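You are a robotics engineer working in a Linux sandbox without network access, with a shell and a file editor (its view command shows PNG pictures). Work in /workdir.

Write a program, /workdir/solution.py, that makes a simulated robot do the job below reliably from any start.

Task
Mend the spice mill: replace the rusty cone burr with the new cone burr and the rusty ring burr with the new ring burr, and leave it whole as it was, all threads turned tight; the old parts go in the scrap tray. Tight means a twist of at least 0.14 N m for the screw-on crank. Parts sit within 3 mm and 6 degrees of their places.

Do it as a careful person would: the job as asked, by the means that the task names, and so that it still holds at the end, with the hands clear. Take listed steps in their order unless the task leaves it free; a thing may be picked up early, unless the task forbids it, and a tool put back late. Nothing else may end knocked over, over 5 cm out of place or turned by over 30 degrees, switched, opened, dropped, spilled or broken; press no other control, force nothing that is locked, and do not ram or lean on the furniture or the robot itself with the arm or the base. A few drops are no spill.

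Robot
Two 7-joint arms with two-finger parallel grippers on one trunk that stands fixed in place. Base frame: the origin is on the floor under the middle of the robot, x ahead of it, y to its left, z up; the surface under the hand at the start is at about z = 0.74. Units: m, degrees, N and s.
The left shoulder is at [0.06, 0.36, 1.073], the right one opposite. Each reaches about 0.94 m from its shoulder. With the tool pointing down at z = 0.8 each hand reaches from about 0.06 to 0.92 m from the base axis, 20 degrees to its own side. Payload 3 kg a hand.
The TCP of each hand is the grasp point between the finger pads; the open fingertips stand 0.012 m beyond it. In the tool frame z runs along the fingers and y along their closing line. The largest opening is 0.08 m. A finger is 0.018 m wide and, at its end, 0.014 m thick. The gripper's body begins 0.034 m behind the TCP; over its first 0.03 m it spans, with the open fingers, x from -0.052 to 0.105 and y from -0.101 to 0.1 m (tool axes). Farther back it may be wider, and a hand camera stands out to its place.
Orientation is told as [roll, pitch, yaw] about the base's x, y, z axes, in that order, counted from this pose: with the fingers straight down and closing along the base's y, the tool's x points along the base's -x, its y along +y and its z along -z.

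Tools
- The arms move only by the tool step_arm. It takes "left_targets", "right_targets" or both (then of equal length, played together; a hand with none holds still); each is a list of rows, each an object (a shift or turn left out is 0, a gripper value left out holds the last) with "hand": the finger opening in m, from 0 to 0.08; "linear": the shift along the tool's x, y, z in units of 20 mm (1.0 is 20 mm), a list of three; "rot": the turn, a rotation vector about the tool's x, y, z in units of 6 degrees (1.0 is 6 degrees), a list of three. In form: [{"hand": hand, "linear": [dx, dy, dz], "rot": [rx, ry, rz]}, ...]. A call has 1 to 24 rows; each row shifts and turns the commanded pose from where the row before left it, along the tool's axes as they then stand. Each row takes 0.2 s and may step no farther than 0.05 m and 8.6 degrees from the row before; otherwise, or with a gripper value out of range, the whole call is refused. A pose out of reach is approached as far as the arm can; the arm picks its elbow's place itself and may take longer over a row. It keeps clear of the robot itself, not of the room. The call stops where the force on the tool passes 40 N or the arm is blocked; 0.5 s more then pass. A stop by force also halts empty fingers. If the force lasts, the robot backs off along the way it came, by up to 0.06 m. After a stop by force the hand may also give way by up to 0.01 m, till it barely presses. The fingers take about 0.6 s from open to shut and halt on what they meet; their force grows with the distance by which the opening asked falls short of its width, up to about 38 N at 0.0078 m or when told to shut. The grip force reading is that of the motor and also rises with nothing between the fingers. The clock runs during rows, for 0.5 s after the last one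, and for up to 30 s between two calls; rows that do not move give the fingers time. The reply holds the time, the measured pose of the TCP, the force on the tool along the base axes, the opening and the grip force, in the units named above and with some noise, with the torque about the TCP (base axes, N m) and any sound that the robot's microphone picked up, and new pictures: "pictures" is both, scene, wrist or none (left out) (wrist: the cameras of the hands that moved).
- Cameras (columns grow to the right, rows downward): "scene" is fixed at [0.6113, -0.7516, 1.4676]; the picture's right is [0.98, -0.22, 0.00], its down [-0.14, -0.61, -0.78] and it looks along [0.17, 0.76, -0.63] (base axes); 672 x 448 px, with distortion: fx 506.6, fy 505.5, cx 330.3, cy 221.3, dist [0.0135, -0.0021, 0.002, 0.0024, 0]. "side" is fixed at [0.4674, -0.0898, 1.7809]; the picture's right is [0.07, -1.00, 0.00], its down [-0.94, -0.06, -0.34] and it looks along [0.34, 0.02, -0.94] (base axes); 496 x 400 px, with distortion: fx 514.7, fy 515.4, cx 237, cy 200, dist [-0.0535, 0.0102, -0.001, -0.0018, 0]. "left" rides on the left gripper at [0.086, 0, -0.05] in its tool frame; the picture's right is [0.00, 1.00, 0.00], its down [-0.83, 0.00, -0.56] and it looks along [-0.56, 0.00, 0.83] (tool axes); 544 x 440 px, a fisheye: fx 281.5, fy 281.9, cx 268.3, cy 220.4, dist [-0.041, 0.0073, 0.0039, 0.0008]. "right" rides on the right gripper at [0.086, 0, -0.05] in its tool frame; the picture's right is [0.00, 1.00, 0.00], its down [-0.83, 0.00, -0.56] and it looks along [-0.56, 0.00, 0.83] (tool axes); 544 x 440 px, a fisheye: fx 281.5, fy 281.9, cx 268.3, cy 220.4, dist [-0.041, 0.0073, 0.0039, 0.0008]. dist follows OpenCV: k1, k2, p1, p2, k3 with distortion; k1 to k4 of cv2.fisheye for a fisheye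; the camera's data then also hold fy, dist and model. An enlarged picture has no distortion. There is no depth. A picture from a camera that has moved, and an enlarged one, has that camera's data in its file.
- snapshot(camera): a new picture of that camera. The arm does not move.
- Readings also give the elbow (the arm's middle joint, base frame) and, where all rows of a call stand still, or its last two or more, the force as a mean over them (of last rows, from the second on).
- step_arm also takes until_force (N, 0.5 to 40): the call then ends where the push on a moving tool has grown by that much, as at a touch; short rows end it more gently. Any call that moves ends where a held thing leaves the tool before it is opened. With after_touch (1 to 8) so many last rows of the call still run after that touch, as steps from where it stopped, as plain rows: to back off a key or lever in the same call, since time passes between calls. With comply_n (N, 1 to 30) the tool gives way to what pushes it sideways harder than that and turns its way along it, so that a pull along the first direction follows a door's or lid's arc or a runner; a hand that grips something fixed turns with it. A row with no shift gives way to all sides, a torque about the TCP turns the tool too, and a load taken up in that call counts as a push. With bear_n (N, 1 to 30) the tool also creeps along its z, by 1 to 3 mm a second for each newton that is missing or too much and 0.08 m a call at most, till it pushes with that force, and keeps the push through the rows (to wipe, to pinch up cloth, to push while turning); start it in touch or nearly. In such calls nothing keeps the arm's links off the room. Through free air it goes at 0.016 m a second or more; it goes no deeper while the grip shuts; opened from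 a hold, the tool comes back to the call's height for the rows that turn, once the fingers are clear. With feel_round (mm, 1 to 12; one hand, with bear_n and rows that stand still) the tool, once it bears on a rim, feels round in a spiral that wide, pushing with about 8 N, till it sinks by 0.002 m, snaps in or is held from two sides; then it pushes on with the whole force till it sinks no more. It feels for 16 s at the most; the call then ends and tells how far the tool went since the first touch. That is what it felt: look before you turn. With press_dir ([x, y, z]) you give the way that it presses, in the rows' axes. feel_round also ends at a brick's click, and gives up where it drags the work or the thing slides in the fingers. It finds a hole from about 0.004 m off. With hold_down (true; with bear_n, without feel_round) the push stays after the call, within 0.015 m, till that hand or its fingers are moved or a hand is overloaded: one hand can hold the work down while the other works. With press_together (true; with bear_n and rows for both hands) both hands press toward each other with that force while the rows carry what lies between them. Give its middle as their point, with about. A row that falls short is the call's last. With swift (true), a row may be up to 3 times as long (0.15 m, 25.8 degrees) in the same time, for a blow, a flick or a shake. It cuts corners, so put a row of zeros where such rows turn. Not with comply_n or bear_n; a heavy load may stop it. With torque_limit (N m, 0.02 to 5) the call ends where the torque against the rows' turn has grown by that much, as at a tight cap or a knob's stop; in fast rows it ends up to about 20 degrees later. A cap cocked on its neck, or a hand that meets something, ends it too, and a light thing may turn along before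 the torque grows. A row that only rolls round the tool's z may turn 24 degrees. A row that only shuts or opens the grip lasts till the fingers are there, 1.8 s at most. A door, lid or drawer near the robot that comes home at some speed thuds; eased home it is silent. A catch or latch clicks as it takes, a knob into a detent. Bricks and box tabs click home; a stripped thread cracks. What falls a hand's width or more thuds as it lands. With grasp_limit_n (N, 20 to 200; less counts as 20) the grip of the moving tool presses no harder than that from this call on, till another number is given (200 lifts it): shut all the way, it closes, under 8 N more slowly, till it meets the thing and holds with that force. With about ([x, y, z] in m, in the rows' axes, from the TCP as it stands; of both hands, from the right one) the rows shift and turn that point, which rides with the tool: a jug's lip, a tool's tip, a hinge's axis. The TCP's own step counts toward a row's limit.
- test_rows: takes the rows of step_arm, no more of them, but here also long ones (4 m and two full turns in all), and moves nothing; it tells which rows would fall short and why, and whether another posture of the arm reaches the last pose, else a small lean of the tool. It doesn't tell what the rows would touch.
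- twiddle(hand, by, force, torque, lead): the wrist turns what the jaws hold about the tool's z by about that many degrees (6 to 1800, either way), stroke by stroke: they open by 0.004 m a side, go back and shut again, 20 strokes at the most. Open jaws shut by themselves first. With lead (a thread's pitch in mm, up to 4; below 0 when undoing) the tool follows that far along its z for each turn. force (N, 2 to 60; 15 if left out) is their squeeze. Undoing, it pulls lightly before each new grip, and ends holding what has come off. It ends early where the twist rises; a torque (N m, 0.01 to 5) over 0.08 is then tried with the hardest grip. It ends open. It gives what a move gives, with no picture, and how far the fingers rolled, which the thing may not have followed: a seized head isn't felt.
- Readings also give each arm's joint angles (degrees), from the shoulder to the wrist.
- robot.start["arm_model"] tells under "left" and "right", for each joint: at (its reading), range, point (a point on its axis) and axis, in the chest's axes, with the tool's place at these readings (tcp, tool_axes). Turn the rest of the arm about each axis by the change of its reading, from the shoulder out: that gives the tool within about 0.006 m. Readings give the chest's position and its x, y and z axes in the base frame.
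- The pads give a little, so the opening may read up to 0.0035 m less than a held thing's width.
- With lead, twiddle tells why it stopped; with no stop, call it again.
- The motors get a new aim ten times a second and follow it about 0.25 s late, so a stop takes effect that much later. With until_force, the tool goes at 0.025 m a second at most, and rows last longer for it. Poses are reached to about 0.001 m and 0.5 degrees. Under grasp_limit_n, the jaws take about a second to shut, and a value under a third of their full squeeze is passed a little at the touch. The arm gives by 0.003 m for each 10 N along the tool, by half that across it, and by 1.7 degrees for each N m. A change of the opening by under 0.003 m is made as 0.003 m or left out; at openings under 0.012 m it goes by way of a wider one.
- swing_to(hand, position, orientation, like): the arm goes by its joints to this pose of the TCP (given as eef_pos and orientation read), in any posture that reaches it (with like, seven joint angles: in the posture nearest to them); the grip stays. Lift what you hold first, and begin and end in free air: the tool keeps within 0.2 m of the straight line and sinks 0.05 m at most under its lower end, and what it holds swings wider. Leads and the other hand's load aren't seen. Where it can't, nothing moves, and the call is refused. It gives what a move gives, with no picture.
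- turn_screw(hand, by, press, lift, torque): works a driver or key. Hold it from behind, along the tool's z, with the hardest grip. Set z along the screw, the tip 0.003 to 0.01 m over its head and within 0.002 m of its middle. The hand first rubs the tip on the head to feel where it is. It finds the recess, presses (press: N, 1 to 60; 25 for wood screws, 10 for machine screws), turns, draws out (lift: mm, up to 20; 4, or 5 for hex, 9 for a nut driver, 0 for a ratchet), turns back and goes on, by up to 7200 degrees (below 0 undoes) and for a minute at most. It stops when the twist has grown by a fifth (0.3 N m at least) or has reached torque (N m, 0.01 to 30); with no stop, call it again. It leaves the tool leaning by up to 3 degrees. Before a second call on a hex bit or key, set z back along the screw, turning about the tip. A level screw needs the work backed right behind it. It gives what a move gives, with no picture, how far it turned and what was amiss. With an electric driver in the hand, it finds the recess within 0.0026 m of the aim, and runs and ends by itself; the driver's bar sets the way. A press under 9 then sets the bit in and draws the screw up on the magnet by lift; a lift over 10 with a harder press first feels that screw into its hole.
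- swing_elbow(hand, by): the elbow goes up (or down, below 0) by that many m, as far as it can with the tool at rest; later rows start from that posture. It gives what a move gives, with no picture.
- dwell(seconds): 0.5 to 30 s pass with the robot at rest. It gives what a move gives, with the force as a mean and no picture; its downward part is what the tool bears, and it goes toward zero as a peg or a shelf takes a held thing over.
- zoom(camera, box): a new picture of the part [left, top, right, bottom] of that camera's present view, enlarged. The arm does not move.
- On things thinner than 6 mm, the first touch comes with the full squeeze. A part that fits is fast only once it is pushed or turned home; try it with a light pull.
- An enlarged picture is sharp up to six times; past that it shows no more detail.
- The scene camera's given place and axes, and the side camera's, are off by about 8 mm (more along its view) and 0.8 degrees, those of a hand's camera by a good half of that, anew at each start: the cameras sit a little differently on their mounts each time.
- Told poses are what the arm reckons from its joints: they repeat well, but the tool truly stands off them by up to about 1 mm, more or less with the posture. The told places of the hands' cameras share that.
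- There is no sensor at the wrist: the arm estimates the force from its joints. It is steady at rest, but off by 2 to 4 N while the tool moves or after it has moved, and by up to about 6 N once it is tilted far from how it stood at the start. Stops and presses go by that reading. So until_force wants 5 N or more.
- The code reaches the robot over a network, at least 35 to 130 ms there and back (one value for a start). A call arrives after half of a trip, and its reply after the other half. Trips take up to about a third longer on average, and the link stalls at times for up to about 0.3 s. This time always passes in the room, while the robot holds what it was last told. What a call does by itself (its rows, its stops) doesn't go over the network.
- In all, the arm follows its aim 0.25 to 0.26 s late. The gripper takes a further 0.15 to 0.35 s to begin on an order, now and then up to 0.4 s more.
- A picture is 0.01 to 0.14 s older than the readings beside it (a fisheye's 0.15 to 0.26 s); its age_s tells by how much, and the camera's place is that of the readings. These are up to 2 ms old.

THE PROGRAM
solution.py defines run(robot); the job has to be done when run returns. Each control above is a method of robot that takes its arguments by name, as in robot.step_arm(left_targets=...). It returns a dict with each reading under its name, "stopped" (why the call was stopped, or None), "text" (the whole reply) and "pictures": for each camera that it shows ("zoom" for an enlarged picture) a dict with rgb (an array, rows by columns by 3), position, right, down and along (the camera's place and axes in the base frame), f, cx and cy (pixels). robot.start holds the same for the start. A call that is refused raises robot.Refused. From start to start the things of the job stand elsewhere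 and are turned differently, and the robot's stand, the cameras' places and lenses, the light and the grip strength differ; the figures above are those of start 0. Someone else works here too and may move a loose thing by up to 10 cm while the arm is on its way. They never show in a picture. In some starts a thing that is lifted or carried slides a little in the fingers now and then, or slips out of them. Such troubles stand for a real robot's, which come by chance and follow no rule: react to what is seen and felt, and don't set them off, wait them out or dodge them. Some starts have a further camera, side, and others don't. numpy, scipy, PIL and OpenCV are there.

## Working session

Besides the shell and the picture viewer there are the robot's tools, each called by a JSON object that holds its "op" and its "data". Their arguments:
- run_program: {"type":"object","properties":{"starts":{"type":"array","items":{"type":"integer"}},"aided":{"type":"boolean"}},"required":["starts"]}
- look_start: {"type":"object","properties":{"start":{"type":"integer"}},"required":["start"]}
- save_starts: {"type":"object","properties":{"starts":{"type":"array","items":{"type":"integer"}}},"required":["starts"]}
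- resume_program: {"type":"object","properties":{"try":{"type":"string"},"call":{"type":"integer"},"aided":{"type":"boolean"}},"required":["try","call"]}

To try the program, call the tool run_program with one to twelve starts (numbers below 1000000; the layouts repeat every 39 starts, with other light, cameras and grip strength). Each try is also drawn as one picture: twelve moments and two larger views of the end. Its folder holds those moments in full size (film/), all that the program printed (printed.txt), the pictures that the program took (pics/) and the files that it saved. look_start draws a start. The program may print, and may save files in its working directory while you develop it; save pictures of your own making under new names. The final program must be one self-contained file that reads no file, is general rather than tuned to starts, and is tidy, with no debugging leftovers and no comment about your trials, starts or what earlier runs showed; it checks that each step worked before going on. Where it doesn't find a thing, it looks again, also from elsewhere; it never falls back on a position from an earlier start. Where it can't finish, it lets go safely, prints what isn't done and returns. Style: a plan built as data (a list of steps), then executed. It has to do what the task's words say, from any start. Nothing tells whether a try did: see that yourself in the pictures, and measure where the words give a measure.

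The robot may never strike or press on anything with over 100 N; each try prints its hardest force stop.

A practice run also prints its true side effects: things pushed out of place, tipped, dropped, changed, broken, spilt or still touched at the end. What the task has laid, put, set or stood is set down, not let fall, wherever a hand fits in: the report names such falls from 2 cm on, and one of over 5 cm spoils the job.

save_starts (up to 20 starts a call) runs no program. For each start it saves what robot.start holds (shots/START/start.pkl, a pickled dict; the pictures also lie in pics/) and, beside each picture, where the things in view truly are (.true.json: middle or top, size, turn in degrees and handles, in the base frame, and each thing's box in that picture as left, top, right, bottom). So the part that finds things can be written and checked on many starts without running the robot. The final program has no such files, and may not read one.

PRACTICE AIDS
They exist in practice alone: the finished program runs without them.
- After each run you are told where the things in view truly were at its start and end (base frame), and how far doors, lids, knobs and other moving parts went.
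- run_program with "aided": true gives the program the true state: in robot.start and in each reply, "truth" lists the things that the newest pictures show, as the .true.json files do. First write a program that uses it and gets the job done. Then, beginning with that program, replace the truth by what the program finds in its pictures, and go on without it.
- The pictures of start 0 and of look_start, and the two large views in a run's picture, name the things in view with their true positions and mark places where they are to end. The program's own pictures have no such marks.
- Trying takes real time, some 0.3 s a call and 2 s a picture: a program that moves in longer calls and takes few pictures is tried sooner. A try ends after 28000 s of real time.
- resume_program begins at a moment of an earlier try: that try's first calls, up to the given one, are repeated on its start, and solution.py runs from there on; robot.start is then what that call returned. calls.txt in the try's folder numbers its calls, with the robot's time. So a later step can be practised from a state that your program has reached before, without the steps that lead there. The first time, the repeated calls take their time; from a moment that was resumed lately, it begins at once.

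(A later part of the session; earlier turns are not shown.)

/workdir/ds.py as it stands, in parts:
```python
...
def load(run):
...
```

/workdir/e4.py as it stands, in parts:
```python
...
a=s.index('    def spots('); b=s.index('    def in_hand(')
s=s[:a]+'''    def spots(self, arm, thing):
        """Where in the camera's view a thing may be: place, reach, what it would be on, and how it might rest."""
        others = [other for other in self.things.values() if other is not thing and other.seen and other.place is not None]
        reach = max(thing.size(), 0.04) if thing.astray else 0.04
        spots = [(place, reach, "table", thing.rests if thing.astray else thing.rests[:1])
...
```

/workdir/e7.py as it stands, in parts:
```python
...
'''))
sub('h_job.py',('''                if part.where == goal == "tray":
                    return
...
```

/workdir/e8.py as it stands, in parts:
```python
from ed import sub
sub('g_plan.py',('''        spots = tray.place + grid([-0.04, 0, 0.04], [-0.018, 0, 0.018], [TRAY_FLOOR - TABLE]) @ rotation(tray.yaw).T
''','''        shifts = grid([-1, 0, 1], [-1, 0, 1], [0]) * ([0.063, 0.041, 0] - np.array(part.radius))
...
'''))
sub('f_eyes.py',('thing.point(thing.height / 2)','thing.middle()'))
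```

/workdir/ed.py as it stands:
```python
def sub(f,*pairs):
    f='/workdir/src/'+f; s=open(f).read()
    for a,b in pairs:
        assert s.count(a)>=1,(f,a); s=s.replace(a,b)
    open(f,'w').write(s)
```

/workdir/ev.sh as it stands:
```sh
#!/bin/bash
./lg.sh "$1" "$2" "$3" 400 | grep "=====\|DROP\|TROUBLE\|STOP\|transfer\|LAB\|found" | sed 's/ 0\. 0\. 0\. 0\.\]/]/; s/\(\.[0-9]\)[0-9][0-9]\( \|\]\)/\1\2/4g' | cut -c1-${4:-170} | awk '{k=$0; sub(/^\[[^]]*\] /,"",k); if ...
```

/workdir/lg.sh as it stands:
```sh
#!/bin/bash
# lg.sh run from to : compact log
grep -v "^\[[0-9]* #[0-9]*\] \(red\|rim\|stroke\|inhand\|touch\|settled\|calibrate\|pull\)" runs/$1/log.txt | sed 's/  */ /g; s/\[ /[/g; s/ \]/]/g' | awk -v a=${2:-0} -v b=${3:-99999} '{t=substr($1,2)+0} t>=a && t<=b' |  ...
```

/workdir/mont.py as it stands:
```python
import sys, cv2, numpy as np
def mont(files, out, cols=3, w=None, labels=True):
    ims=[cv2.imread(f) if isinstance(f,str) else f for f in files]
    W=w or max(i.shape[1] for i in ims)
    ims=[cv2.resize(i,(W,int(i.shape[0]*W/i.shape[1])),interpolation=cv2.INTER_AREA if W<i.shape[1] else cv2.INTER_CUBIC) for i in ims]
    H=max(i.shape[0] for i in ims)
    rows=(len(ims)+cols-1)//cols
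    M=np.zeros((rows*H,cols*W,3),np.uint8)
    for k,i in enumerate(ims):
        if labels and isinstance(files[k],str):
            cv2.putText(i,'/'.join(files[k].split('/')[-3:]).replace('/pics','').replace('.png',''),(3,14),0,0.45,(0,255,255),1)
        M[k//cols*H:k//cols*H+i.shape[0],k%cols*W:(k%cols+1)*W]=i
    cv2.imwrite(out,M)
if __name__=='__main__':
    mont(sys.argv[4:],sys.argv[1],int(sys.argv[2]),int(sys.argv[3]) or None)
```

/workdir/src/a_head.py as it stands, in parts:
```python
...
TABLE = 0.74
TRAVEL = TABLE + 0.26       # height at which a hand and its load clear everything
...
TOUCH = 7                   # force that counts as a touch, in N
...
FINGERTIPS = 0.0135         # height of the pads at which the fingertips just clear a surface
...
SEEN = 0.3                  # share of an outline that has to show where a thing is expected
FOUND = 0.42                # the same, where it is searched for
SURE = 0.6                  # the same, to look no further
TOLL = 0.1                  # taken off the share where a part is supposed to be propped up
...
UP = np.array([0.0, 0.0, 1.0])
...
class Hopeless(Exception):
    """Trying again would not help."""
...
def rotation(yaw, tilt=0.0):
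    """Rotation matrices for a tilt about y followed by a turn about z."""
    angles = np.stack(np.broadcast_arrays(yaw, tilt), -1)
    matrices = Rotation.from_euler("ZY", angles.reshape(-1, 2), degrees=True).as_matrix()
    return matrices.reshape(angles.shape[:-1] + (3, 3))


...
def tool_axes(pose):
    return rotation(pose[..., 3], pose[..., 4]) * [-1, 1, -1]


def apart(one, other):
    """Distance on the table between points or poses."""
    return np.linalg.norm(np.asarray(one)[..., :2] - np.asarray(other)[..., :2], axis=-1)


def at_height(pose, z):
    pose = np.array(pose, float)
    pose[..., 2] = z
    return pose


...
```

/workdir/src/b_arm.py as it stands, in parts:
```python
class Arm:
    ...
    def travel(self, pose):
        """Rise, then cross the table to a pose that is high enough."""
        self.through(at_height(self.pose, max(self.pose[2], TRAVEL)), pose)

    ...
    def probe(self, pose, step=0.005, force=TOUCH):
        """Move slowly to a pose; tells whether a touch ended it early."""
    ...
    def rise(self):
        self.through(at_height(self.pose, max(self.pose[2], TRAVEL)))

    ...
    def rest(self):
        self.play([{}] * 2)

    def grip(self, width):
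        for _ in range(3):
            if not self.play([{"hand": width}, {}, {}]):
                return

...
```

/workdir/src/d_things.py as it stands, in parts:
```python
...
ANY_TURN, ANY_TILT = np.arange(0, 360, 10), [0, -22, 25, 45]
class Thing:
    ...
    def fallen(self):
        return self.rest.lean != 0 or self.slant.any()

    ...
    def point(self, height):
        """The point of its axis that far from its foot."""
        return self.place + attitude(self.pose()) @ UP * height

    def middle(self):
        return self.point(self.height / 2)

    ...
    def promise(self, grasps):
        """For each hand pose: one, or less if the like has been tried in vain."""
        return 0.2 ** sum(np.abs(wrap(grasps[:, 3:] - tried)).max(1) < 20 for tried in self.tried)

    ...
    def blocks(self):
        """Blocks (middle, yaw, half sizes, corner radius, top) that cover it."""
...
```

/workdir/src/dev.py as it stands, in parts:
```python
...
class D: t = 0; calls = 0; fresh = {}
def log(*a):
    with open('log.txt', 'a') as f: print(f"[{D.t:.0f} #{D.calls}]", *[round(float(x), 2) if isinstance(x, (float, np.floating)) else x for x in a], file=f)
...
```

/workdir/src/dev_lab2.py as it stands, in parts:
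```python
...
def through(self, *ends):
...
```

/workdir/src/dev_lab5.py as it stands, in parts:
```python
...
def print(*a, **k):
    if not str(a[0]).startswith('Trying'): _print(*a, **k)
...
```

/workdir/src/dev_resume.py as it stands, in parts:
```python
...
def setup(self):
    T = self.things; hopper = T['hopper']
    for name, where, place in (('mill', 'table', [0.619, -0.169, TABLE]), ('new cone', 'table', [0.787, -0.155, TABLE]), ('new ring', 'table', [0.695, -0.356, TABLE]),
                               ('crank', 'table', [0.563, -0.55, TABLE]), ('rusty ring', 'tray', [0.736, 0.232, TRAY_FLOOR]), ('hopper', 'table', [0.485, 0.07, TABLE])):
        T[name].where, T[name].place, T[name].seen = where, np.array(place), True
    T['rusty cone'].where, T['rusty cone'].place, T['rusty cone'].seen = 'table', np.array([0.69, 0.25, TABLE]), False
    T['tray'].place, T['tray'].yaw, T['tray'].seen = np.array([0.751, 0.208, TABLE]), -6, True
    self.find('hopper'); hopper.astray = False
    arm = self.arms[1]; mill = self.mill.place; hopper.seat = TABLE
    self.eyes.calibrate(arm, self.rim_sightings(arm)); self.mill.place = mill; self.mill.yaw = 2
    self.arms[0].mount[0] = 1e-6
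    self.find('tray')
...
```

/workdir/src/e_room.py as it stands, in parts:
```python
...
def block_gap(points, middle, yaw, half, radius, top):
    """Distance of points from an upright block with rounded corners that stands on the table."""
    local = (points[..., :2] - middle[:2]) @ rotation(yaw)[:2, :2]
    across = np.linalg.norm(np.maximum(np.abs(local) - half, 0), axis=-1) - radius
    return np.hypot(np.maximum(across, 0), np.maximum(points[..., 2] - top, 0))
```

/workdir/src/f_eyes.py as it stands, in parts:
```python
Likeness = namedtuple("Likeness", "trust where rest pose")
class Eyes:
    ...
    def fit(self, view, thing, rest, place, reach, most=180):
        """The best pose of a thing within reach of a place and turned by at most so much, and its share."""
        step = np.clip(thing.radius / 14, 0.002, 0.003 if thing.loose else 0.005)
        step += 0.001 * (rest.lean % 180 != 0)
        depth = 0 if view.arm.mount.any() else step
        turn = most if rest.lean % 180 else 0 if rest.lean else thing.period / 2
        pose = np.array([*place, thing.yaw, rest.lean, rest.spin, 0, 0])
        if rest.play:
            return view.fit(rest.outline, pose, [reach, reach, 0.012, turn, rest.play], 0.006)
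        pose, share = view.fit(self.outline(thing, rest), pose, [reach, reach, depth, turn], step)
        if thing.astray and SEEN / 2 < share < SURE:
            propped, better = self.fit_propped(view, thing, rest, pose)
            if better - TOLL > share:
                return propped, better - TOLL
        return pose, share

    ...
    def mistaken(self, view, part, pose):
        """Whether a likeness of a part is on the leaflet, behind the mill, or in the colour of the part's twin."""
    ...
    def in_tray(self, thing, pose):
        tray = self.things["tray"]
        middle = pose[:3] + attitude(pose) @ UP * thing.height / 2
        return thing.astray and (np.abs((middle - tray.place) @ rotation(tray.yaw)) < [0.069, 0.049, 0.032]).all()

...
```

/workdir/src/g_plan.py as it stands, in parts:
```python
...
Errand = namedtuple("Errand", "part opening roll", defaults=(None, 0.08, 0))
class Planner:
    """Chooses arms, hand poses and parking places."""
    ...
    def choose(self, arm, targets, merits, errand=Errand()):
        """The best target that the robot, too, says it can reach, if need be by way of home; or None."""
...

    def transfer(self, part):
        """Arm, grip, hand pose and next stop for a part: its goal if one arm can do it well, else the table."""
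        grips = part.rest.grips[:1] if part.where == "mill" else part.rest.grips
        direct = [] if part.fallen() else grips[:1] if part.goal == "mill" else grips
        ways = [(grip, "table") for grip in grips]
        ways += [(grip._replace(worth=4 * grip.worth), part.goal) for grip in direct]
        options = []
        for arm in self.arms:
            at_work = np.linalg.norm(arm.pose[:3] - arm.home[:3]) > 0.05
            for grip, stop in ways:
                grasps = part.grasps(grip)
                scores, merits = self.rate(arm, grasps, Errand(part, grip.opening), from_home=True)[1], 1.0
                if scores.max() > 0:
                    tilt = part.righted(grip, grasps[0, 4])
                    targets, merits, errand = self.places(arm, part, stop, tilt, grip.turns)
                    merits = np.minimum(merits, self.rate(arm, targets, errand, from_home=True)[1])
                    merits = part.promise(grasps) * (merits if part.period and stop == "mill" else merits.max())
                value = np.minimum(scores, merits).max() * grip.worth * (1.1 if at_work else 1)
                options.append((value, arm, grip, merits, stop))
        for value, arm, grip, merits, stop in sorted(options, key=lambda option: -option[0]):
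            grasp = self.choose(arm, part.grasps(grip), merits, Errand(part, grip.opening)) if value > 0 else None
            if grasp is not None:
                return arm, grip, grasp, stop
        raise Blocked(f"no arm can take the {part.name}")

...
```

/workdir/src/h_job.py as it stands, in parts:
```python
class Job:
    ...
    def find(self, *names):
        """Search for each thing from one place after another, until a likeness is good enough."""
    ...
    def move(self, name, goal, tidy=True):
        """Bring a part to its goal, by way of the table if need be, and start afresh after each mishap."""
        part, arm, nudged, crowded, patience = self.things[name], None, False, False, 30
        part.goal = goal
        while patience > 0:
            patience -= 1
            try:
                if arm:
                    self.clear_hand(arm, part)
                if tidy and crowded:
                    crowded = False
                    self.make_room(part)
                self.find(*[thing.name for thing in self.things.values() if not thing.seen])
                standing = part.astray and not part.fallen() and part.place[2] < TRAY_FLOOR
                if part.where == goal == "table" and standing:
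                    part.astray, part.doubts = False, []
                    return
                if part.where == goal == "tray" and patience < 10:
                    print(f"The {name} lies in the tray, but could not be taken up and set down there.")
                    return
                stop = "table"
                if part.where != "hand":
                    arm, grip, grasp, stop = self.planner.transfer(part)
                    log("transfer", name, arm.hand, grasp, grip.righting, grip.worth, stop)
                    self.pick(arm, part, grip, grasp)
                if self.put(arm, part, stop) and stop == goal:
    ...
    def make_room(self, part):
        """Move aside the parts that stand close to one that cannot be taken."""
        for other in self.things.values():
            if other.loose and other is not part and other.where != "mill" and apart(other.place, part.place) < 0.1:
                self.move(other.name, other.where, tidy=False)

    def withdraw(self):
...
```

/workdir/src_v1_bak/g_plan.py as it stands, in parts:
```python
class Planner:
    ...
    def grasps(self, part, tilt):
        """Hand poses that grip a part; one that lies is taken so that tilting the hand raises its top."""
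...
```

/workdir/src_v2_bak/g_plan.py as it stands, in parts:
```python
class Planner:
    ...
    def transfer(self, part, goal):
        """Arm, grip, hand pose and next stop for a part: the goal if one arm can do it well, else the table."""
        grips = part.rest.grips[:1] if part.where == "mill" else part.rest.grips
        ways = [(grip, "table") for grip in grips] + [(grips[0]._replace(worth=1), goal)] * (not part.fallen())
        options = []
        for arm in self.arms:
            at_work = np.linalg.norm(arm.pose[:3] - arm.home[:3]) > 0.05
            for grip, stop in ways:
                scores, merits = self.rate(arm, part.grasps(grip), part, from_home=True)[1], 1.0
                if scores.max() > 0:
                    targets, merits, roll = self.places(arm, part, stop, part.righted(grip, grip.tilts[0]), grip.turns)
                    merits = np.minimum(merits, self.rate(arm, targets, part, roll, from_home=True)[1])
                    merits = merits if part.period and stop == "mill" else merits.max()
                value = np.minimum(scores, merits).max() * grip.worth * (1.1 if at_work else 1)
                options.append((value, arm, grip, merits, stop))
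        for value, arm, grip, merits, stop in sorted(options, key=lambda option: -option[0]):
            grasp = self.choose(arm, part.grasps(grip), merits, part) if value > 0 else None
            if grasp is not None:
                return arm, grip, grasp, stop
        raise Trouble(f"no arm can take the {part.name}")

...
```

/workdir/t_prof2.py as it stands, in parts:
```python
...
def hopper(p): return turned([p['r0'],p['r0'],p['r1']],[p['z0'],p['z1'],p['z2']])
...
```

```bash
cd /workdir; python3 - <<'E'
from ed import sub
sub('g_plan.py',
("""    def transfer(self, part):
""","""    def astride(self, grasps, opening):
        \"\"\"For each hand pose, whether a wall of the tray would come between the fingers.\"\"\"
        tray = self.things["tray"]
        points = grasps[:, :3] + np.multiply.outer([-1, 0, 1], tool_axes(grasps)[..., 1]) * (opening / 2 + 0.005)
        inside = (np.abs((points - tray.place) @ rotation(tray.yaw)) < [0.079, 0.059, 0.04]).all(-1)
        return inside.any(0) & ~inside.all(0)

    def transfer(self, part):
"""),
("""                    merits = part.promise(grasps) * (merits if part.period and stop == "mill" else merits.max())
""","""                    merits = part.promise(grasps) * (merits if part.period and stop == "mill" else merits.max())
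                    merits[self.astride(grasps, grip.opening)] = 0
"""))
sub('h_job.py',
("""        \"\"\"Move aside the parts that stand close to one that cannot be taken.\"\"\"
        for other in self.things.values():
            if other.loose and other is not part and other.where != "mill" and apart(other.place, part.place) < 0.1:
                self.move(other.name, other.where, tidy=False)
""","""        \"\"\"Roll a part that cannot be taken away from the tray's walls, or else move its neighbours aside.\"\"\"
        to_wall = min(block_gap(at_height(part.middle(), TABLE), *wall) for wall in self.things["tray"].blocks())
        if part.where == "tray" and part.fallen() and to_wall < part.radius + 0.006:
            self.roll_inward(part)
            return
        for other in self.things.values():
            if other.loose and other is not part and other.where != "mill" and apart(other.place, part.place) < 0.1:
                self.move(other.name, other.where, tidy=False)

    def roll_inward(self, part):
        \"\"\"Roll a lying part towards the middle of the tray, under the tips of the shut fingers.\"\"\"
        thickest, across = part.point(0.008), rotation(part.yaw)[:, 1]
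        across *= np.sign(across @ (self.things["tray"].place - thickest))
        poses = np.array([[*thickest + (part.radius + FINGERTIPS) * UP, yaw, 0] for yaw in ANY_TURN])
        for arm in sorted(self.arms, key=lambda arm: apart(arm.shoulder, thickest)):
            pose = self.planner.choose(arm, poses, 1.0, Errand(part, 0))
            if pose is not None:
                arm.travel(at_height(pose, TRAVEL))
                arm.grip(0)
                arm.through(at_height(pose, pose[2] + 0.025))
                if arm.probe(at_height(pose, pose[2] - 0.012), 0.002):
                    arm.probe(arm.pose + [*0.04 * across, 0, 0], 0.003, 2 * TOUCH)
                log("TROUBLE rolled", pose, arm.pose)
                arm.rise()
                arm.grip(0.08)
                part.seen = False
                return
"""))
sub('dev_resume.py',("hopper.astray = False\n","hopper.astray = False; hopper.built = 0\n"))
E
grep -n "merits" src/g_plan.py | sed -n 1,40p; ./mk dev_resume.py
```

```text
58:    def choose(self, arm, targets, merits, errand=Errand()):
63:        enough = 0.6 * np.minimum(self.rate(arm, targets, errand, from_home=True)[1], merits).max()
66:            scores = np.minimum(scores, merits)
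107:        """Hand poses that put a part, held at one of the turns, down at a goal; their merits; the errand."""
118:        merits = np.linspace(0.9, 0.7 if goal == "table" else 0.9, len(targets)) + 0.1 * (goal != "table")
120:            merits *= (2 + np.cos(np.radians(targets[:, 3] - turns[0]))) / 3    # its top towards the robot
122:        return targets, merits, Errand(part, 0.066 if part.fallen() else part.opening, roll)
142:                scores, merits = self.rate(arm, grasps, Errand(part, grip.opening), from_home=True)[1], 1.0
145:                    targets, merits, errand = self.places(arm, part, stop, tilt, grip.turns)
146:                    merits = np.minimum(merits, self.rate(arm, targets, errand, from_home=True)[1])
147:                    merits = part.promise(grasps) * (merits if part.period and stop == "mill" else merits.max())
148:                    merits[self.astride(grasps, grip.opening)] = 0
149:                value = np.minimum(scores, merits).max() * grip.worth * (1.1 if at_work else 1)
150:                options.append((value, arm, grip, merits, stop))
151:        for value, arm, grip, merits, stop in sorted(options, key=lambda option: -option[0]):
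152:            grasp = self.choose(arm, part.grasps(grip), merits, Errand(part, grip.opening)) if value > 0 else None
1454 ../solution.py
```

```bash
cd /workdir; python3 - <<'E'
from ed import sub
sub('g_plan.py',
("""                    merits = part.promise(grasps) * (merits if part.period and stop == "mill" else merits.max())
                    merits[self.astride(grasps, grip.opening)] = 0
""","""                    merits = merits if part.period and stop == "mill" else merits.max()
                    merits = merits * part.promise(grasps) * ~self.astride(grasps, grip.opening)
"""))
sub('h_job.py',
("""                if tidy and crowded:
                    crowded = False
                    self.make_room(part)
                self.find(*[thing.name for thing in self.things.values() if not thing.seen])
""","""                self.find(*[thing.name for thing in self.things.values() if not thing.seen])
                if tidy and crowded:
                    crowded = False
                    self.make_room(part)
                    continue
"""),
("pose[2] - 0.012), 0.002)","pose[2] - 0.01), 0.002)"))
E
sed -n 75,120p src/h_job.py; ./mk dev_resume.py
```

```text
            pose = self.planner.viewpoint(arm, self.things["hopper"].point(RIM_HEIGHT), *view)
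            if pose is not None:
                arm.travel(pose)
                sightings += filter(None, [self.eyes.rim(arm)])
        return sightings

    def move(self, name, goal, tidy=True):
        """Bring a part to its goal, by way of the table if need be, and start afresh after each mishap."""
        part, arm, nudged, crowded, patience = self.things[name], None, False, False, 30
        part.goal = goal
        while patience > 0:
            patience -= 1
            try:
                if arm:
                    self.clear_hand(arm, part)
                self.find(*[thing.name for thing in self.things.values() if not thing.seen])
                if tidy and crowded:
                    crowded = False
                    self.make_room(part)
                    continue
                standing = part.astray and not part.fallen() and part.place[2] < TRAY_FLOOR
                if part.where == goal == "table" and standing:
                    part.astray, part.doubts = False, []
                    return
                if part.where == goal == "tray" and patience < 10:
                    print(f"The {name} lies in the tray, but could not be taken up and set down there.")
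                    return
                stop = "table"
                if part.where != "hand":
                    arm, grip, grasp, stop = self.planner.transfer(part)
                    log("transfer", name, arm.hand, grasp, grip.righting, grip.worth, stop)
                    self.pick(arm, part, grip, grasp)
                if self.put(arm, part, stop) and stop == goal:
                    return
            except (Trouble, self.robot.Refused) as trouble:
                print(f"Trying again: {trouble}.")
                log("TROUBLE", trouble)
                blocked, nudged = isinstance(trouble, Blocked), isinstance(trouble, Moved) and not nudged
                if part.where in ("table", "tray") and (part.fallen() if blocked else not nudged):
                    part.seen = False
                if blocked:
                    part.margin, patience = max(part.margin - 0.004, -0.006), patience - 2
                crowded = blocked or len(part.doubts) > 1
        raise Hopeless(f"the {name} did not get to the {goal}")

    def make_room(self, part):
1455 ../solution.py
```

```bash
cd /workdir; cat >> src/dev_resume.py <<'E'
_transfer = Planner.transfer
def transfer(self, part):
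    if D.t > 1300: raise Hopeless('lab time is up')
    return _transfer(self, part)
Planner.transfer = transfer
E
./mk dev_resume.py
```

```text
1460 ../solution.py
```

{"op": "resume_program", "data": {"try": "045_start29", "call": 328}}

```text
start 29: the program ran to its end; ended at 1318 s after 595 calls; force stops 0; side effects: cm cone worn was dropped, not set down; picture: runs/052_start29/film.png
truly, at the start (base frame, m): spice mill middle [0.616, -0.169, 0.824], turned -88.0 degrees; new cone burr middle [0.787, -0.155, 0.761], turned 88.0 degrees; new ring burr middle [0.695, -0.356, 0.752], turned 51.0 degrees; hopper middle [0.619, -0.169, 0.865], turned -88.0 degrees; screw-on crank middle [0.649, -0.168, 0.915], turned -88.0 degrees; rusty cone burr middle [0.619, -0.169, 0.849], turned -88.0 degrees; rusty ring burr middle [0.619, -0.169, 0.84], turned -88.0 degrees; scrap top [0.725, 0.22, 0.744], turned -90.0 degrees; scrap tray middle [0.725, 0.22, 0.752], turned -90.0 degrees
truly, at the end (base frame, m): spice mill middle [0.616, -0.169, 0.824], turned -88.0 degrees; new cone burr middle [0.787, -0.155, 0.761], turned 88.0 degrees; new ring burr middle [0.695, -0.356, 0.752], turned 51.0 degrees; hopper middle [0.486, 0.07, 0.771], turned 180.0 degrees; screw-on crank middle [0.564, -0.554, 0.759], turned -165.0 degrees; rusty cone burr middle [0.704, 0.271, 0.755], turned -102.0 degrees; rusty ring burr middle [0.448, -0.103, 0.752], turned 58.0 degrees; scrap top [0.749, 0.22, 0.744], turned -99.0 degrees
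Trying again: no arm can take the rusty cone.
Trying again: the tray has been moved.
Trying again: the left arm was stopped: stopped in row 5 (left hand): the held thing left the tool; the commanded pose is now the measured one.
Trying again: the rusty cone is not where it was.
Trying again: the hand met something on its way to the rusty ring.
Trying again: no arm can take the rusty cone.
Trying again: no arm can take the rusty ring.
Trying again: the hand met something on its way to the rusty ring.
Stopped: lab time is up. Not done:
('move', 'rusty cone', 'tray')
('withdraw',)
```

```bash
cd /workdir; ./ev.sh 052_start29 0 3000 170; ./lg.sh 052_start29 600 1318 150 | grep -v " find " | head -70
```

```text
[484 #7] found hopper table 0.8 [0.487 0.074 0.74 -0.674]
[520 #22] found tray table 0.53 [0.751 0.208 0.74 -6.168]
[610 #87] found rusty cone tray 0.43 [0.725 0.255 0.758 -2.4 -98.5 0. 0. 0.]
[610 #87] TROUBLE no arm can take the rusty cone
[722 #165] found rusty cone tray 0.61 [0.699 0.172 0.744 -2.4 0. 0. -34.0 10.5]
[732 #168] transfer rusty ring left [0.736 0.232 0.766 70. 45.] 0 1.0 tray
[756 #185] TROUBLE the tray has been moved
[786 #205] transfer rusty ring left [0.625 0. 0.762 39.9 45.] 0 1.0 tray
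[810 #221] STOP step_arm stopped in row 5 (left hand): the held thing left the tool; the commanded pose is now the 
[810 #221] TROUBLE the left arm was stopped: stopped in row 5 (left hand): the held thing left the tool; the commanded pose is now the measured one
[818 #227] found rusty ring table 0.74 [0.62 0.007 0.74 -30.1]
[818 #227] transfer rusty ring left [0.62 0.007 0.762 29.9 45.] 0 1.0 tray
[864 #253] transfer rusty cone left [0.705 0.192 0.774 87.5 45.] 0 0.25 table
[870 #256] TROUBLE the rusty cone is not where it was
[1016 #352] found rusty cone table 0.55 [0.722 0.276 0.746 -17.8 -98.9 0. 0. 0.]
[1034 #355] transfer rusty ring left [0.747 0.242 0.766 -70.2 45.] 0 1.0 tray
[1051 #367] TROUBLE the hand met something on its way to the rusty ring
[1059 #373] found rusty ring tray 0.67 [0.75 0.243 0.744 -0.2]
[1059 #373] transfer rusty ring left [0.75 0.243 0.766 -80.2 45.] 0 1.0 tray
[1110 #404] TROUBLE no arm can take the rusty cone
[1174 #449] found rusty cone tray 0.5 [0.726 0.218 0.752 -17.8 0. 0. 35.1 36.1]
[1174 #449] TROUBLE no arm can take the rusty ring
[1174 #449] transfer rusty ring left [0.743 0.207 0.766 40.1 22.] 0 0.15 table
[1204 #461] TROUBLE the hand met something on its way to the rusty ring
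[1212 #468] found rusty ring tray 0.62 [0.745 0.204 0.744 -19.9]
[1212 #468] transfer rusty ring left [0.745 0.204 0.766 -59.9 22.] 0 0.15 table
[1266 #500] transfer rusty ring left [0.626 0. 0.762 39.9 45.] 0 0.25 table
[1309 #527] STOPPED Traceback (most recent call last):
 arm, grip, grasp, stop = self.planner.transfer(part)
 File "solution.py", line 1458, in transfer
[610 #87] found rusty cone tray 0.43 [0.725 0.255 0.758 -2.418 -98.5 0. 0. 0.]
[610 #87] TROUBLE no arm can take the rusty cone
[722 #165] found rusty cone tray 0.61 [0.699 0.172 0.744 -2.418 0. 0. -34.085 10.588]
[732 #168] transfer rusty ring left [0.736 0.232 0.766 70. 45.] 0 1.0 tray
[737 #171] sight rusty ring 0.73 [1.427 -0.266 0. 0. 0. 0. 0. 0.]
[742 #175] sight rusty ring 0.61 [-0.093 -0.288 0. 0. 0. 0. 0. 0.]
[754 #183] put rusty ring tray [0.753 0.226 0.766 60. 45.]
[756 #185] sight tray 0.51 [-0.665 12.012 0. -4.059 0. 0. 0. 0.]
[756 #185] TROUBLE the tray has been moved
[760 #187] put rusty ring table [0.625 0. 0.762 40. 45.]
[780 #201] sight rusty ring 0.67 [0.339 0.328 0. 0. 0. 0. 0. 0.]
[786 #205] transfer rusty ring left [0.625 0. 0.762 39.9 45.] 0 1.0 tray
[792 #208] sight rusty ring 0.87 [0.658 0.328 0. 0. 0. 0. 0. 0.]
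[797 #212] sight rusty ring 0.71 [-0.677 -0.454 0. 0. 0. 0. 0. 0.]
[810 #221] STOP step_arm stopped in row 5 (left hand): the held thing left the tool; the commanded pose is now the 
[810 #221] TROUBLE the left arm was stopped: stopped in row 5 (left hand): the held thing left the tool; the commanded pose is now the measured one
[818 #227] found rusty ring table 0.74 [0.62 0.007 0.74 -30.1 0. 0. 0. 0.]
[818 #227] transfer rusty ring left [0.62 0.007 0.762 29.9 45.] 0 1.0 tray
[830 #230] sight rusty ring 0.86 [-1.035 0.392 0. 0. 0. 0. 0. 0.]
[833 #233] sight rusty ring 0.73 [-0.677 -0.276 0. 0. 0. 0. 0. 0.]
[844 #239] put rusty ring tray [0.754 0.237 0.766 60. 45.]
[848 #241] sight tray 0.55 [-0.295 0.381 0. -0.282 0. 0. 0. 0.]
[862 #252] sight rusty ring 0.67 [-6.542 3.827 0. 0. 0. 0. 0. 0.]
[864 #253] transfer rusty cone left [0.705 0.192 0.774 87.582 45.] 0 0.25 table
[870 #256] sight rusty cone 0.09 [-16.795 14.616 0.648 0. 0. 0. 9.288 17.617]
[870 #256] TROUBLE the rusty cone is not where it was
[1016 #352] found rusty cone table 0.55 [0.722 0.276 0.746 -17.808 -98.936 0. 0. 0.]
[1034 #355] transfer rusty ring left [0.747 0.242 0.766 -70.2 45.] 0 1.0 tray
[1040 #358] sight rusty ring 0.85 [1.15 0.616 0. 0. 0. 0. 0. 0.]
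[1044 #362] sight rusty ring 0.63 [-0.418 0.48 0. 0. 0. 0. 0. 0.]
[1051 #367] TROUBLE the hand met something on its way to the rusty ring
[1059 #373] found rusty ring tray 0.67 [0.75 0.243 0.744 -0.2 0. 0. 0. 0.]
[1059 #373] transfer rusty ring left [0.75 0.243 0.766 -80.2 45.] 0 1.0 tray
[1071 #376] sight rusty ring 0.84 [-0.35 0.328 0. 0. 0. 0. 0. 0.]
[1075 #380] sight rusty ring 0.63 [-0.444 0.554 0. 0. 0. 0. 0. 0.]
[1087 #387] put rusty ring tray [0.747 0.202 0.766 -100. 45.]
[1090 #389] sight tray 0.61 [-3.567 4.328 0. 0.595 0. 0. 0. 0.]
[1104 #400] sight rusty ring 0.67 [-0.062 0. 0. 0. 0. 0. 0. 0.]
[1110 #404] TROUBLE no arm can take the rusty cone
[1174 #449] found rusty cone tray 0.5 [0.726 0.218 0.752 -17.808 0. 0. 35.168 36.122]
[1174 #449] TROUBLE no arm can take the rusty ring
[1174 #449] transfer rusty ring left [0.743 0.207 0.766 40.1 22.] 0 0.15 table
[1193 #452] sight rusty ring 0.8 [-0.85 -0.235 0. 0. 0. 0. 0. 0.]
[1197 #456] sight rusty ring 0.71 [-0.276 -0.564 0. 0. 0. 0. 0. 0.]
[1204 #461] TROUBLE the hand met something on its way to the rusty ring
[1212 #468] found rusty ring tray 0.62 [0.745 0.204 0.744 -19.9 0. 0. 0. 0.]
[1212 #468] transfer rusty ring left [0.745 0.204 0.766 -59.9 22.] 0 0.15 table
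[1223 #471] sight rusty ring 0.81 [-0.235 0.339 0. 0. 0. 0. 0. 0.]
[1228 #475] sight rusty ring 0.67 [-0.276 0.093 0. 0. 0. 0. 0. 0.]
[1239 #482] put rusty ring table [0.625 0. 0.762 40. 22.]
[1260 #496] sight rusty ring 0.71 [1.244 0.288 0. 0. 0. 0. 0. 0.]
[1266 #500] transfer rusty ring left [0.626 0. 0.762 39.9 45.] 0 0.25 table
[1273 #503] sight rusty ring 0.86 [-0.104 0.485 0. 0. 0. 0. 0. 0.]
[1276 #505] sight rusty ring 0.74 [-0.636 -0.276 0. 0. 0. 0. 0. 0.]
[1288 #513] put rusty ring table [0.45 -0.105 0.762 100. 45.]
[1303 #523] sight rusty ring 0.75 [-0.677 -0.062 0. 0. 0. 0. 0. 0.]
[1309 #527] STOPPED Traceback (most recent call last):
```

View /workdir/runs/052_start29/film.png

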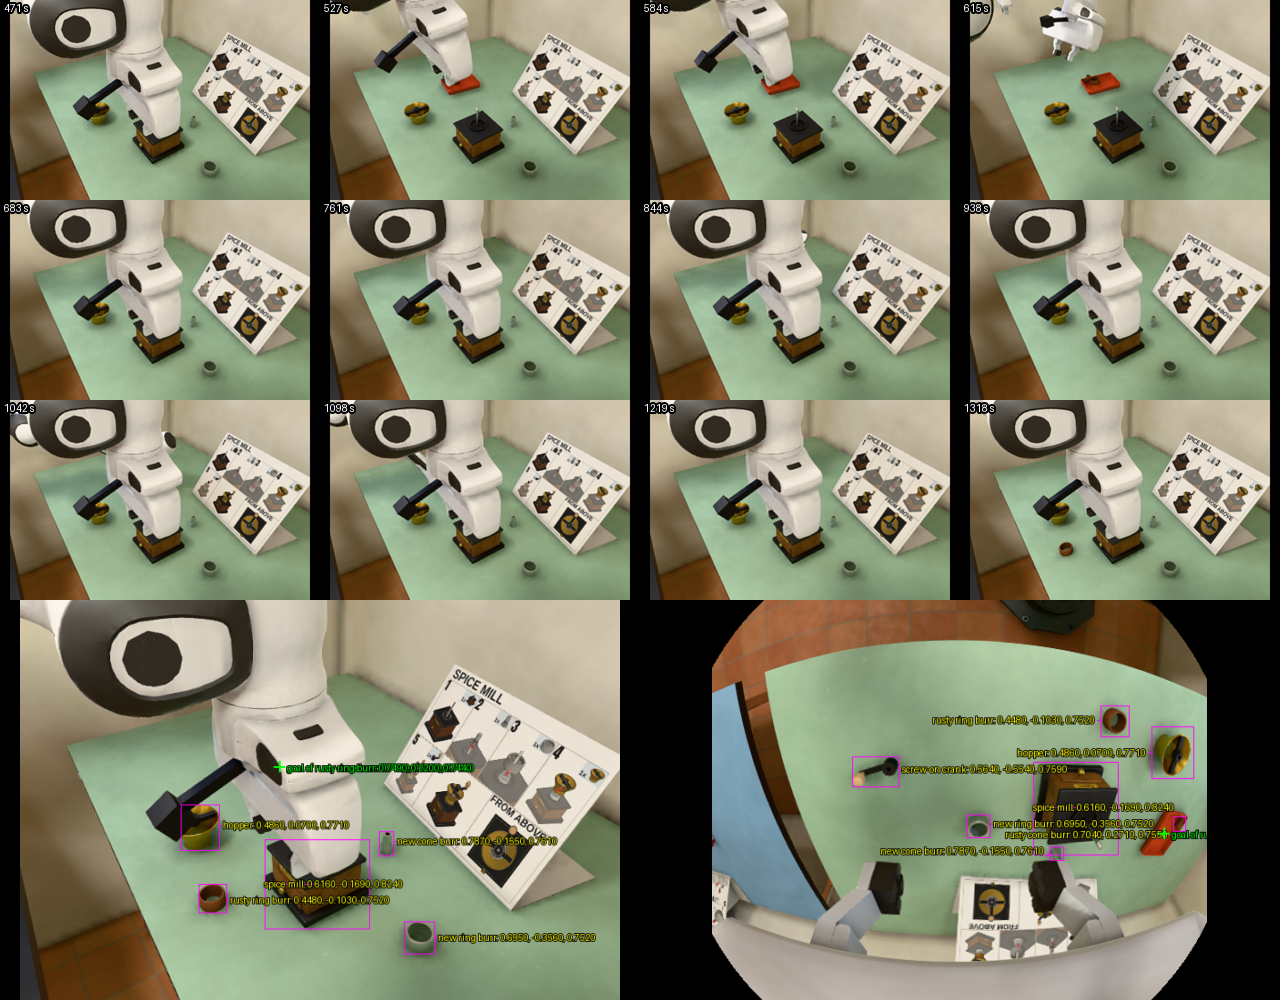

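```bash
cd /workdir; grep -B1 "red rusty cone" runs/052_start29/log.txt | grep -v "^--" | sed 's/  */ /g; s/\[ /[/g; s/ \]/]/g' | paste - - | sed 's/find rusty cone table//; s/\[[0-9]* #[0-9]*\] red rusty cone/RED/' | cut -c1-150; grep -h "red rusty" runs/04[0-5]*/log.txt 2>/dev/null | awk '{print $NF}' | sort -n | awk '{a[NR]=$1} END{print NR, a[1], a[int(NR*.1)], a[int(NR*.5)], a[int(NR*.9)], a[NR]}'
```

```text
[579 #64]  [0.751 0.208 0.744] 0.43 [0.725 0.255 0.758 -2.418 -98.5 0. 0. 0.]	RED 1.44
[662 #121]  [0.751 0.208 0.744] 0.45 [0.725 0.255 0.758 -3.504 -98.5 0. 0. 0.]	RED 1.38
[713 #161]  [0.418 -0.016 0.74] 0.45 [0.41 0.003 0.749 -2.418 0. 0. -37.026 -2.429]	RED 0.02
[722 #165]  [0.751 0.208 0.744] 0.61 [0.699 0.172 0.744 -2.418 0. 0. -34.085 10.588]	RED 0.69
[879 #263]  [0.75 0.22 0.744] 0.56 [0.716 0.267 0.758 -19.977 -98.5 0. 0. 0.]	RED 0.68
[894 #272]  [0.75 0.22 0.744] 0.51 [0.716 0.267 0.758 -20.091 -98.5 0. 0. 0.]	RED 0.71
[908 #281]  [0.75 0.22 0.744] 0.42 [0.715 0.266 0.758 -21.169 -98.5 0. 0. 0.]	RED 0.66
[924 #290]  [0.75 0.22 0.744] 0.52 [0.717 0.268 0.758 -18.643 -98.5 0. 0. 0.]	RED 0.67
[938 #298]  [0.75 0.22 0.744] 0.49 [0.716 0.266 0.758 -22.874 -98.5 0. 0. 0.]	RED 0.98
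[1005 #342]  [0.55 0.016 0.74] 0.54 [0.525 0.011 0.752 -2.418 0. 0. -33.83 -18.31]	RED 0.04
[1016 #347]  [0.75 0.22 0.744] 0.55 [0.722 0.276 0.746 -17.808 -98.936 0. 0. 0.]	RED 0.79
[1016 #348]  [0.542 0.024 0.74] 0.59 [0.48 0.04 0.734 -2.418 0. 0. -36.751 21.507]	RED -0.23
[1119 #411]  [0.746 0.224 0.744] 0.63 [0.721 0.267 0.758 -22.788 -98.5 0. 0. 0.]	RED 0.68
[1119 #415]  [0.722 0.276 0.74] 0.59 [0.721 0.267 0.757 -23.018 -98.228 0. 0. 0.]	RED 0.66
[1132 #419]  [0.746 0.224 0.744] 0.5 [0.72 0.267 0.758 -23.892 -98.5 0. 0. 0.]	RED 0.68
[1132 #423]  [0.722 0.276 0.74] 0.51 [0.72 0.267 0.752 -23.81 -94.997 0. 0. 0.]	RED 0.68
[1144 #427]  [0.746 0.224 0.744] 0.5 [0.72 0.267 0.758 -23.538 -98.5 0. 0. 0.]	RED 0.67
[1144 #432]  [0.722 0.276 0.74] 0.47 [0.72 0.267 0.754 -23.063 -98.5 0. 0. 0.]	RED 0.68
[1159 #436]  [0.746 0.224 0.744] 0.5 [0.726 0.218 0.752 -17.808 0. 0. 35.168 36.122]	RED 0.83
[1159 #436]  [0.746 0.224 0.744] 0.52 [0.721 0.267 0.758 -23.771 -98.5 0. 0. 0.]	RED 0.97
[1159 #441]  [0.722 0.276 0.74] 0.43 [0.723 0.267 0.754 -19.877 -98.5 0. 0. 0.]	RED 0.88
[1174 #445]  [0.746 0.224 0.744] 0.59 [0.722 0.269 0.758 -19.936 -98.5 0. 0. 0.]	RED 0.68
[1174 #449]  [0.722 0.276 0.74] 0.55 [0.723 0.269 0.754 -22.384 -98.5 0. 0. 0.]	RED 0.67
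29 -0.14 -0.1 0.54 0.75 1.24
```

```bash
cd /workdir; python3 - <<'E'
from ed import sub
sub('f_eyes.py',
("""        if thing.astray and SEEN / 2 < share < SURE:
""","""        topples = rest.lean == 0 and thing.height > 2 * thing.radius
        if thing.astray and not topples and SEEN / 2 < share < SURE:
"""))
sub('h_job.py',
("""                if part.where in ("table", "tray") and (part.fallen() if blocked else not nudged):
                    part.seen = False
                if blocked:
                    part.margin, patience = max(part.margin - 0.004, -0.006), patience - 2
""","""                if blocked:
                    part.margin, patience = max(part.margin - 0.004, -0.006), patience - 2
                    part.seen = not (part.fallen() and part.where == "table")
                elif part.where in ("table", "tray") and not nudged:
                    part.seen = False
"""),
("""                arm.grip(0.08)
                part.seen = False
                return
""","""                arm.grip(0.08)
                part.seen, part.doubts = False, []
                return
"""))
E
./mk dev_resume.py
```

```text
1462 ../solution.py
```

{"op": "resume_program", "data": {"try": "045_start29", "call": 328}}

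```text
start 29: the program ran to its end; ended at 686 s after 148 calls; force stops 0; side effects: cm cone worn was dropped, not set down; picture: runs/053_start29/film.png
truly, at the start (base frame, m): spice mill middle [0.616, -0.169, 0.824], turned -88.0 degrees; new cone burr middle [0.787, -0.155, 0.761], turned 88.0 degrees; new ring burr middle [0.695, -0.356, 0.752], turned 51.0 degrees; hopper middle [0.619, -0.169, 0.865], turned -88.0 degrees; screw-on crank middle [0.649, -0.168, 0.915], turned -88.0 degrees; rusty cone burr middle [0.619, -0.169, 0.849], turned -88.0 degrees; rusty ring burr middle [0.619, -0.169, 0.84], turned -88.0 degrees; scrap top [0.725, 0.22, 0.744], turned -90.0 degrees; scrap tray middle [0.725, 0.22, 0.752], turned -90.0 degrees
truly, at the end (base frame, m): spice mill middle [0.616, -0.169, 0.824], turned -88.0 degrees; new cone burr middle [0.787, -0.155, 0.761], turned 88.0 degrees; new ring burr middle [0.695, -0.356, 0.752], turned 51.0 degrees; hopper middle [0.486, 0.07, 0.771], turned 180.0 degrees; screw-on crank middle [0.564, -0.554, 0.759], turned -165.0 degrees; rusty cone burr middle [0.703, 0.252, 0.766], turned -97.0 degrees; rusty ring burr middle [0.736, 0.232, 0.756], turned -67.0 degrees; scrap top [0.751, 0.208, 0.744], turned -96.0 degrees
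Stopped: the rusty cone is not to be found. Not done:
('move', 'rusty cone', 'tray')
('withdraw',)
```

```bash
cd /workdir; ./lg.sh 053_start29 0 3000 150 | grep "0.744\]" | head -30; python3 - <<'E'
import json,glob,numpy as np
out=[]
for f in sorted(glob.glob('runs/053_start29/pics/*zoom.json'), key=lambda f:int(f.split('/')[-1].split('_')[0])):
    d=json.load(open(f)); p=np.array(d['position']); a=np.array(d['along'])
    q=p+a*(0.76-p[2])/a[2]
    if np.hypot(q[0]-0.75,q[1]-0.208)<0.04: out.append(f.replace('.json','.png'))
print(' '.join(out)); open('/tmp/l','w').write(' '.join(out))
E
python3 mont.py m1.png 4 380 $(cat /tmp/l); cat stub.py | head -40
```

```text
[575 #55] find rusty cone table [0.752 0.211 0.744] 0.42 [0.726 0.243 0.758 -23.822 -98.5 0. 0. 0.]
[590 #64] find rusty cone table [0.752 0.211 0.744] 0.41 [0.725 0.253 0.758 -6.558 -98.5 0. 0. 0.]
[607 #75] find rusty cone table [0.752 0.211 0.744] 0.36 [0.73 0.248 0.768 -16.397 -120.256 0. 0. 0.]
runs/053_start29/pics/466_zoom.png runs/053_start29/pics/467_zoom.png runs/053_start29/pics/468_zoom.png runs/053_start29/pics/469_zoom.png runs/053_start29/pics/470_zoom.png runs/053_start29/pics/471_zoom.png runs/053_start29/pics/472_zoom.png
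import json,glob,sys,time,pickle
import vt
for f in 'a_head.py b_arm.py c_view.py d_shapes.py d_things.py e_room.py f_eyes.py g_plan.py h_job.py'.split(): exec(open('/workdir/src/'+f).read())
np.set_printoptions(precision=3, suppress=True, linewidth=200)
def log(*a): pass
class Rb:
    def test_rows(s,**k): return {}
def home(a): a.joints=a.home_joints.copy(); a.pose=a.home.copy()
Arm.go_home=home
def make(s):
    rb=Rb(); rb.start=pickle.load(open(f'/workdir/shots/{s}/start.pkl','rb'))
    T={}
    for f in glob.glob(f'/workdir/shots/{s}/pics/*.true.json'): T.update({t['name']:t for t in json.load(open(f))['things']})
    job=Job(rb)
    for a in job.arms: job.table.add(a.first_view); home(a)
    for n,t in job.things.items():
        p=vt.tpose(T,n)
        if p is None: p=np.array([*job.mill.place[:2],t.seat,0])
        t.place,t.yaw=p[:3],p[3]; t.built=t.yaw-job.mill.yaw; t.seen=True
    return job
```

View /workdir/m1.png

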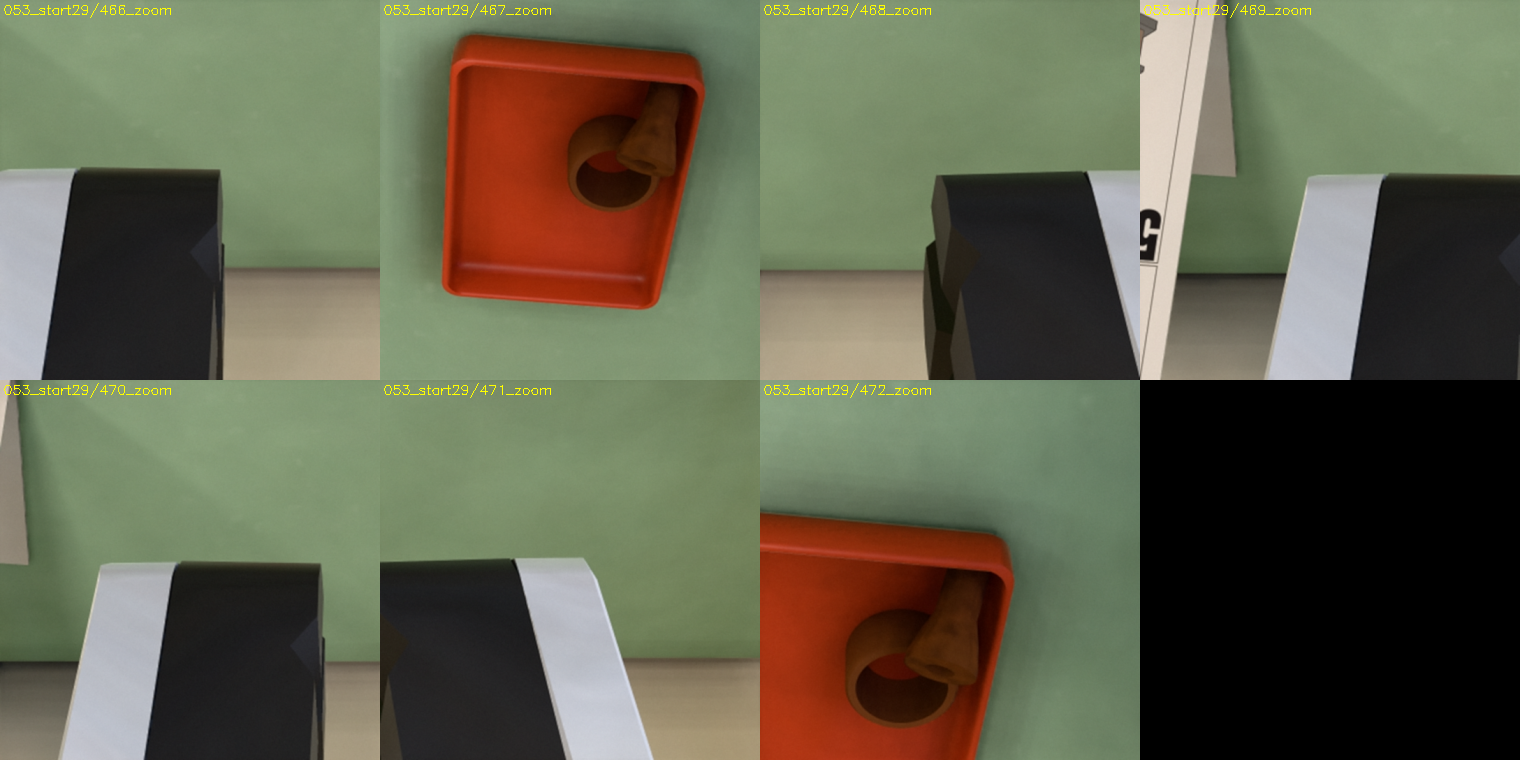

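```bash
cd /workdir; grep -n "def search" -A18 src/f_eyes.py
```

```text
108:    def search(self, arm, thing):
109-        """Likenesses of a thing in what the camera shows, with less trust in places that have misled before."""
110-        found = []
111-        for place, reach, where, rests in self.spots(arm, thing):
112-            view = arm.look(place + thing.height / 2 * UP, thing.size() + reach)
113-            for rest in rests:
114-                pose, share = self.fit(view, thing, rest, place + rest.rise * UP, reach)
115-                if share > 0.35: log("find", thing.name, where, place, share, pose, *truth(thing, pose))
116-                if share > FOUND and not (thing.loose and self.mistaken(view, thing, pose)):
117-                    trust = share - 0.15 * sum(apart(pose, doubt) < 0.02 for doubt in thing.doubts)
118-                    found.append(Likeness(trust, "tray" if self.in_tray(thing, pose) else where, rest, pose))
119-            if any(likeness.trust > SURE for likeness in found):
120-                break
121-        return found
122-
123-    def in_hand(self, arm, part):
124-        """Measure how a part sits in the hand."""
125-        heading = rotation(arm.pose[3])
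126-        moves = np.eye(8)
```

```bash
cd /workdir; python3 - <<'E'
from ed import sub
sub('f_eyes.py',
("""                if share > FOUND and not (thing.loose and self.mistaken(view, thing, pose)):
                    trust = share - 0.15 * sum(apart(pose, doubt) < 0.02 for doubt in thing.doubts)
                    found.append(Likeness(trust, "tray" if self.in_tray(thing, pose) else where, rest, pose))
""","""                in_tray = self.in_tray(thing, pose)
                if share > (FAINT if in_tray else FOUND) and not (thing.loose and self.mistaken(view, thing, pose)):
                    trust = share - 0.15 * sum(apart(pose, doubt) < 0.02 for doubt in thing.doubts)
                    found.append(Likeness(trust, "tray" if in_tray else where, rest, pose))
"""))
sub('a_head.py',
("""SURE = 0.6 ""","""FAINT = 0.35                # the same, in the tray, against which rust hardly shows
SURE = 0.6 """))
E
./mk dev_resume.py
```

```text
1464 ../solution.py
```

{"op": "resume_program", "data": {"try": "045_start29", "call": 328}}

```text
start 29: the program ran to its end; ended at 1322 s after 562 calls; force stops 0; side effects: cm cone worn was dropped, not set down; picture: runs/054_start29/film.png
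truly, at the start (base frame, m): spice mill middle [0.616, -0.169, 0.824], turned -88.0 degrees; new cone burr middle [0.787, -0.155, 0.761], turned 88.0 degrees; new ring burr middle [0.695, -0.356, 0.752], turned 51.0 degrees; hopper middle [0.619, -0.169, 0.865], turned -88.0 degrees; screw-on crank middle [0.649, -0.168, 0.915], turned -88.0 degrees; rusty cone burr middle [0.619, -0.169, 0.849], turned -88.0 degrees; rusty ring burr middle [0.619, -0.169, 0.84], turned -88.0 degrees; scrap top [0.725, 0.22, 0.744], turned -90.0 degrees; scrap tray middle [0.725, 0.22, 0.752], turned -90.0 degrees
truly, at the end (base frame, m): spice mill middle [0.616, -0.169, 0.824], turned -88.0 degrees; new cone burr middle [0.787, -0.155, 0.761], turned 88.0 degrees; new ring burr middle [0.695, -0.356, 0.752], turned 51.0 degrees; hopper middle [0.486, 0.07, 0.771], turned 180.0 degrees; screw-on crank middle [0.564, -0.554, 0.759], turned -165.0 degrees; rusty cone burr middle [0.701, 0.234, 0.755], turned -154.0 degrees; rusty ring burr middle [0.796, 0.191, 0.756], turned 52.0 degrees; scrap top [0.755, 0.198, 0.744], turned -96.0 degrees
Trying again: no arm can take the rusty cone.
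Trying again: no arm can take the rusty cone.
Trying again: no arm can take the rusty cone.
Trying again: no arm can take the rusty cone.
Trying again: no arm can take the rusty cone.
Trying again: no arm can take the rusty ring.
Trying again: no arm can take the rusty ring.
Trying again: the hand met something on its way to the rusty ring.
Trying again: the hand met something on its way to the rusty ring.
Trying again: the rusty ring is not in the left hand.
Trying again: the hand met something on its way to the rusty ring.
Trying again: the hand met something on its way to the rusty ring.
Stopped: lab time is up. Not done:
('move', 'rusty cone', 'tray')
('withdraw',)
```

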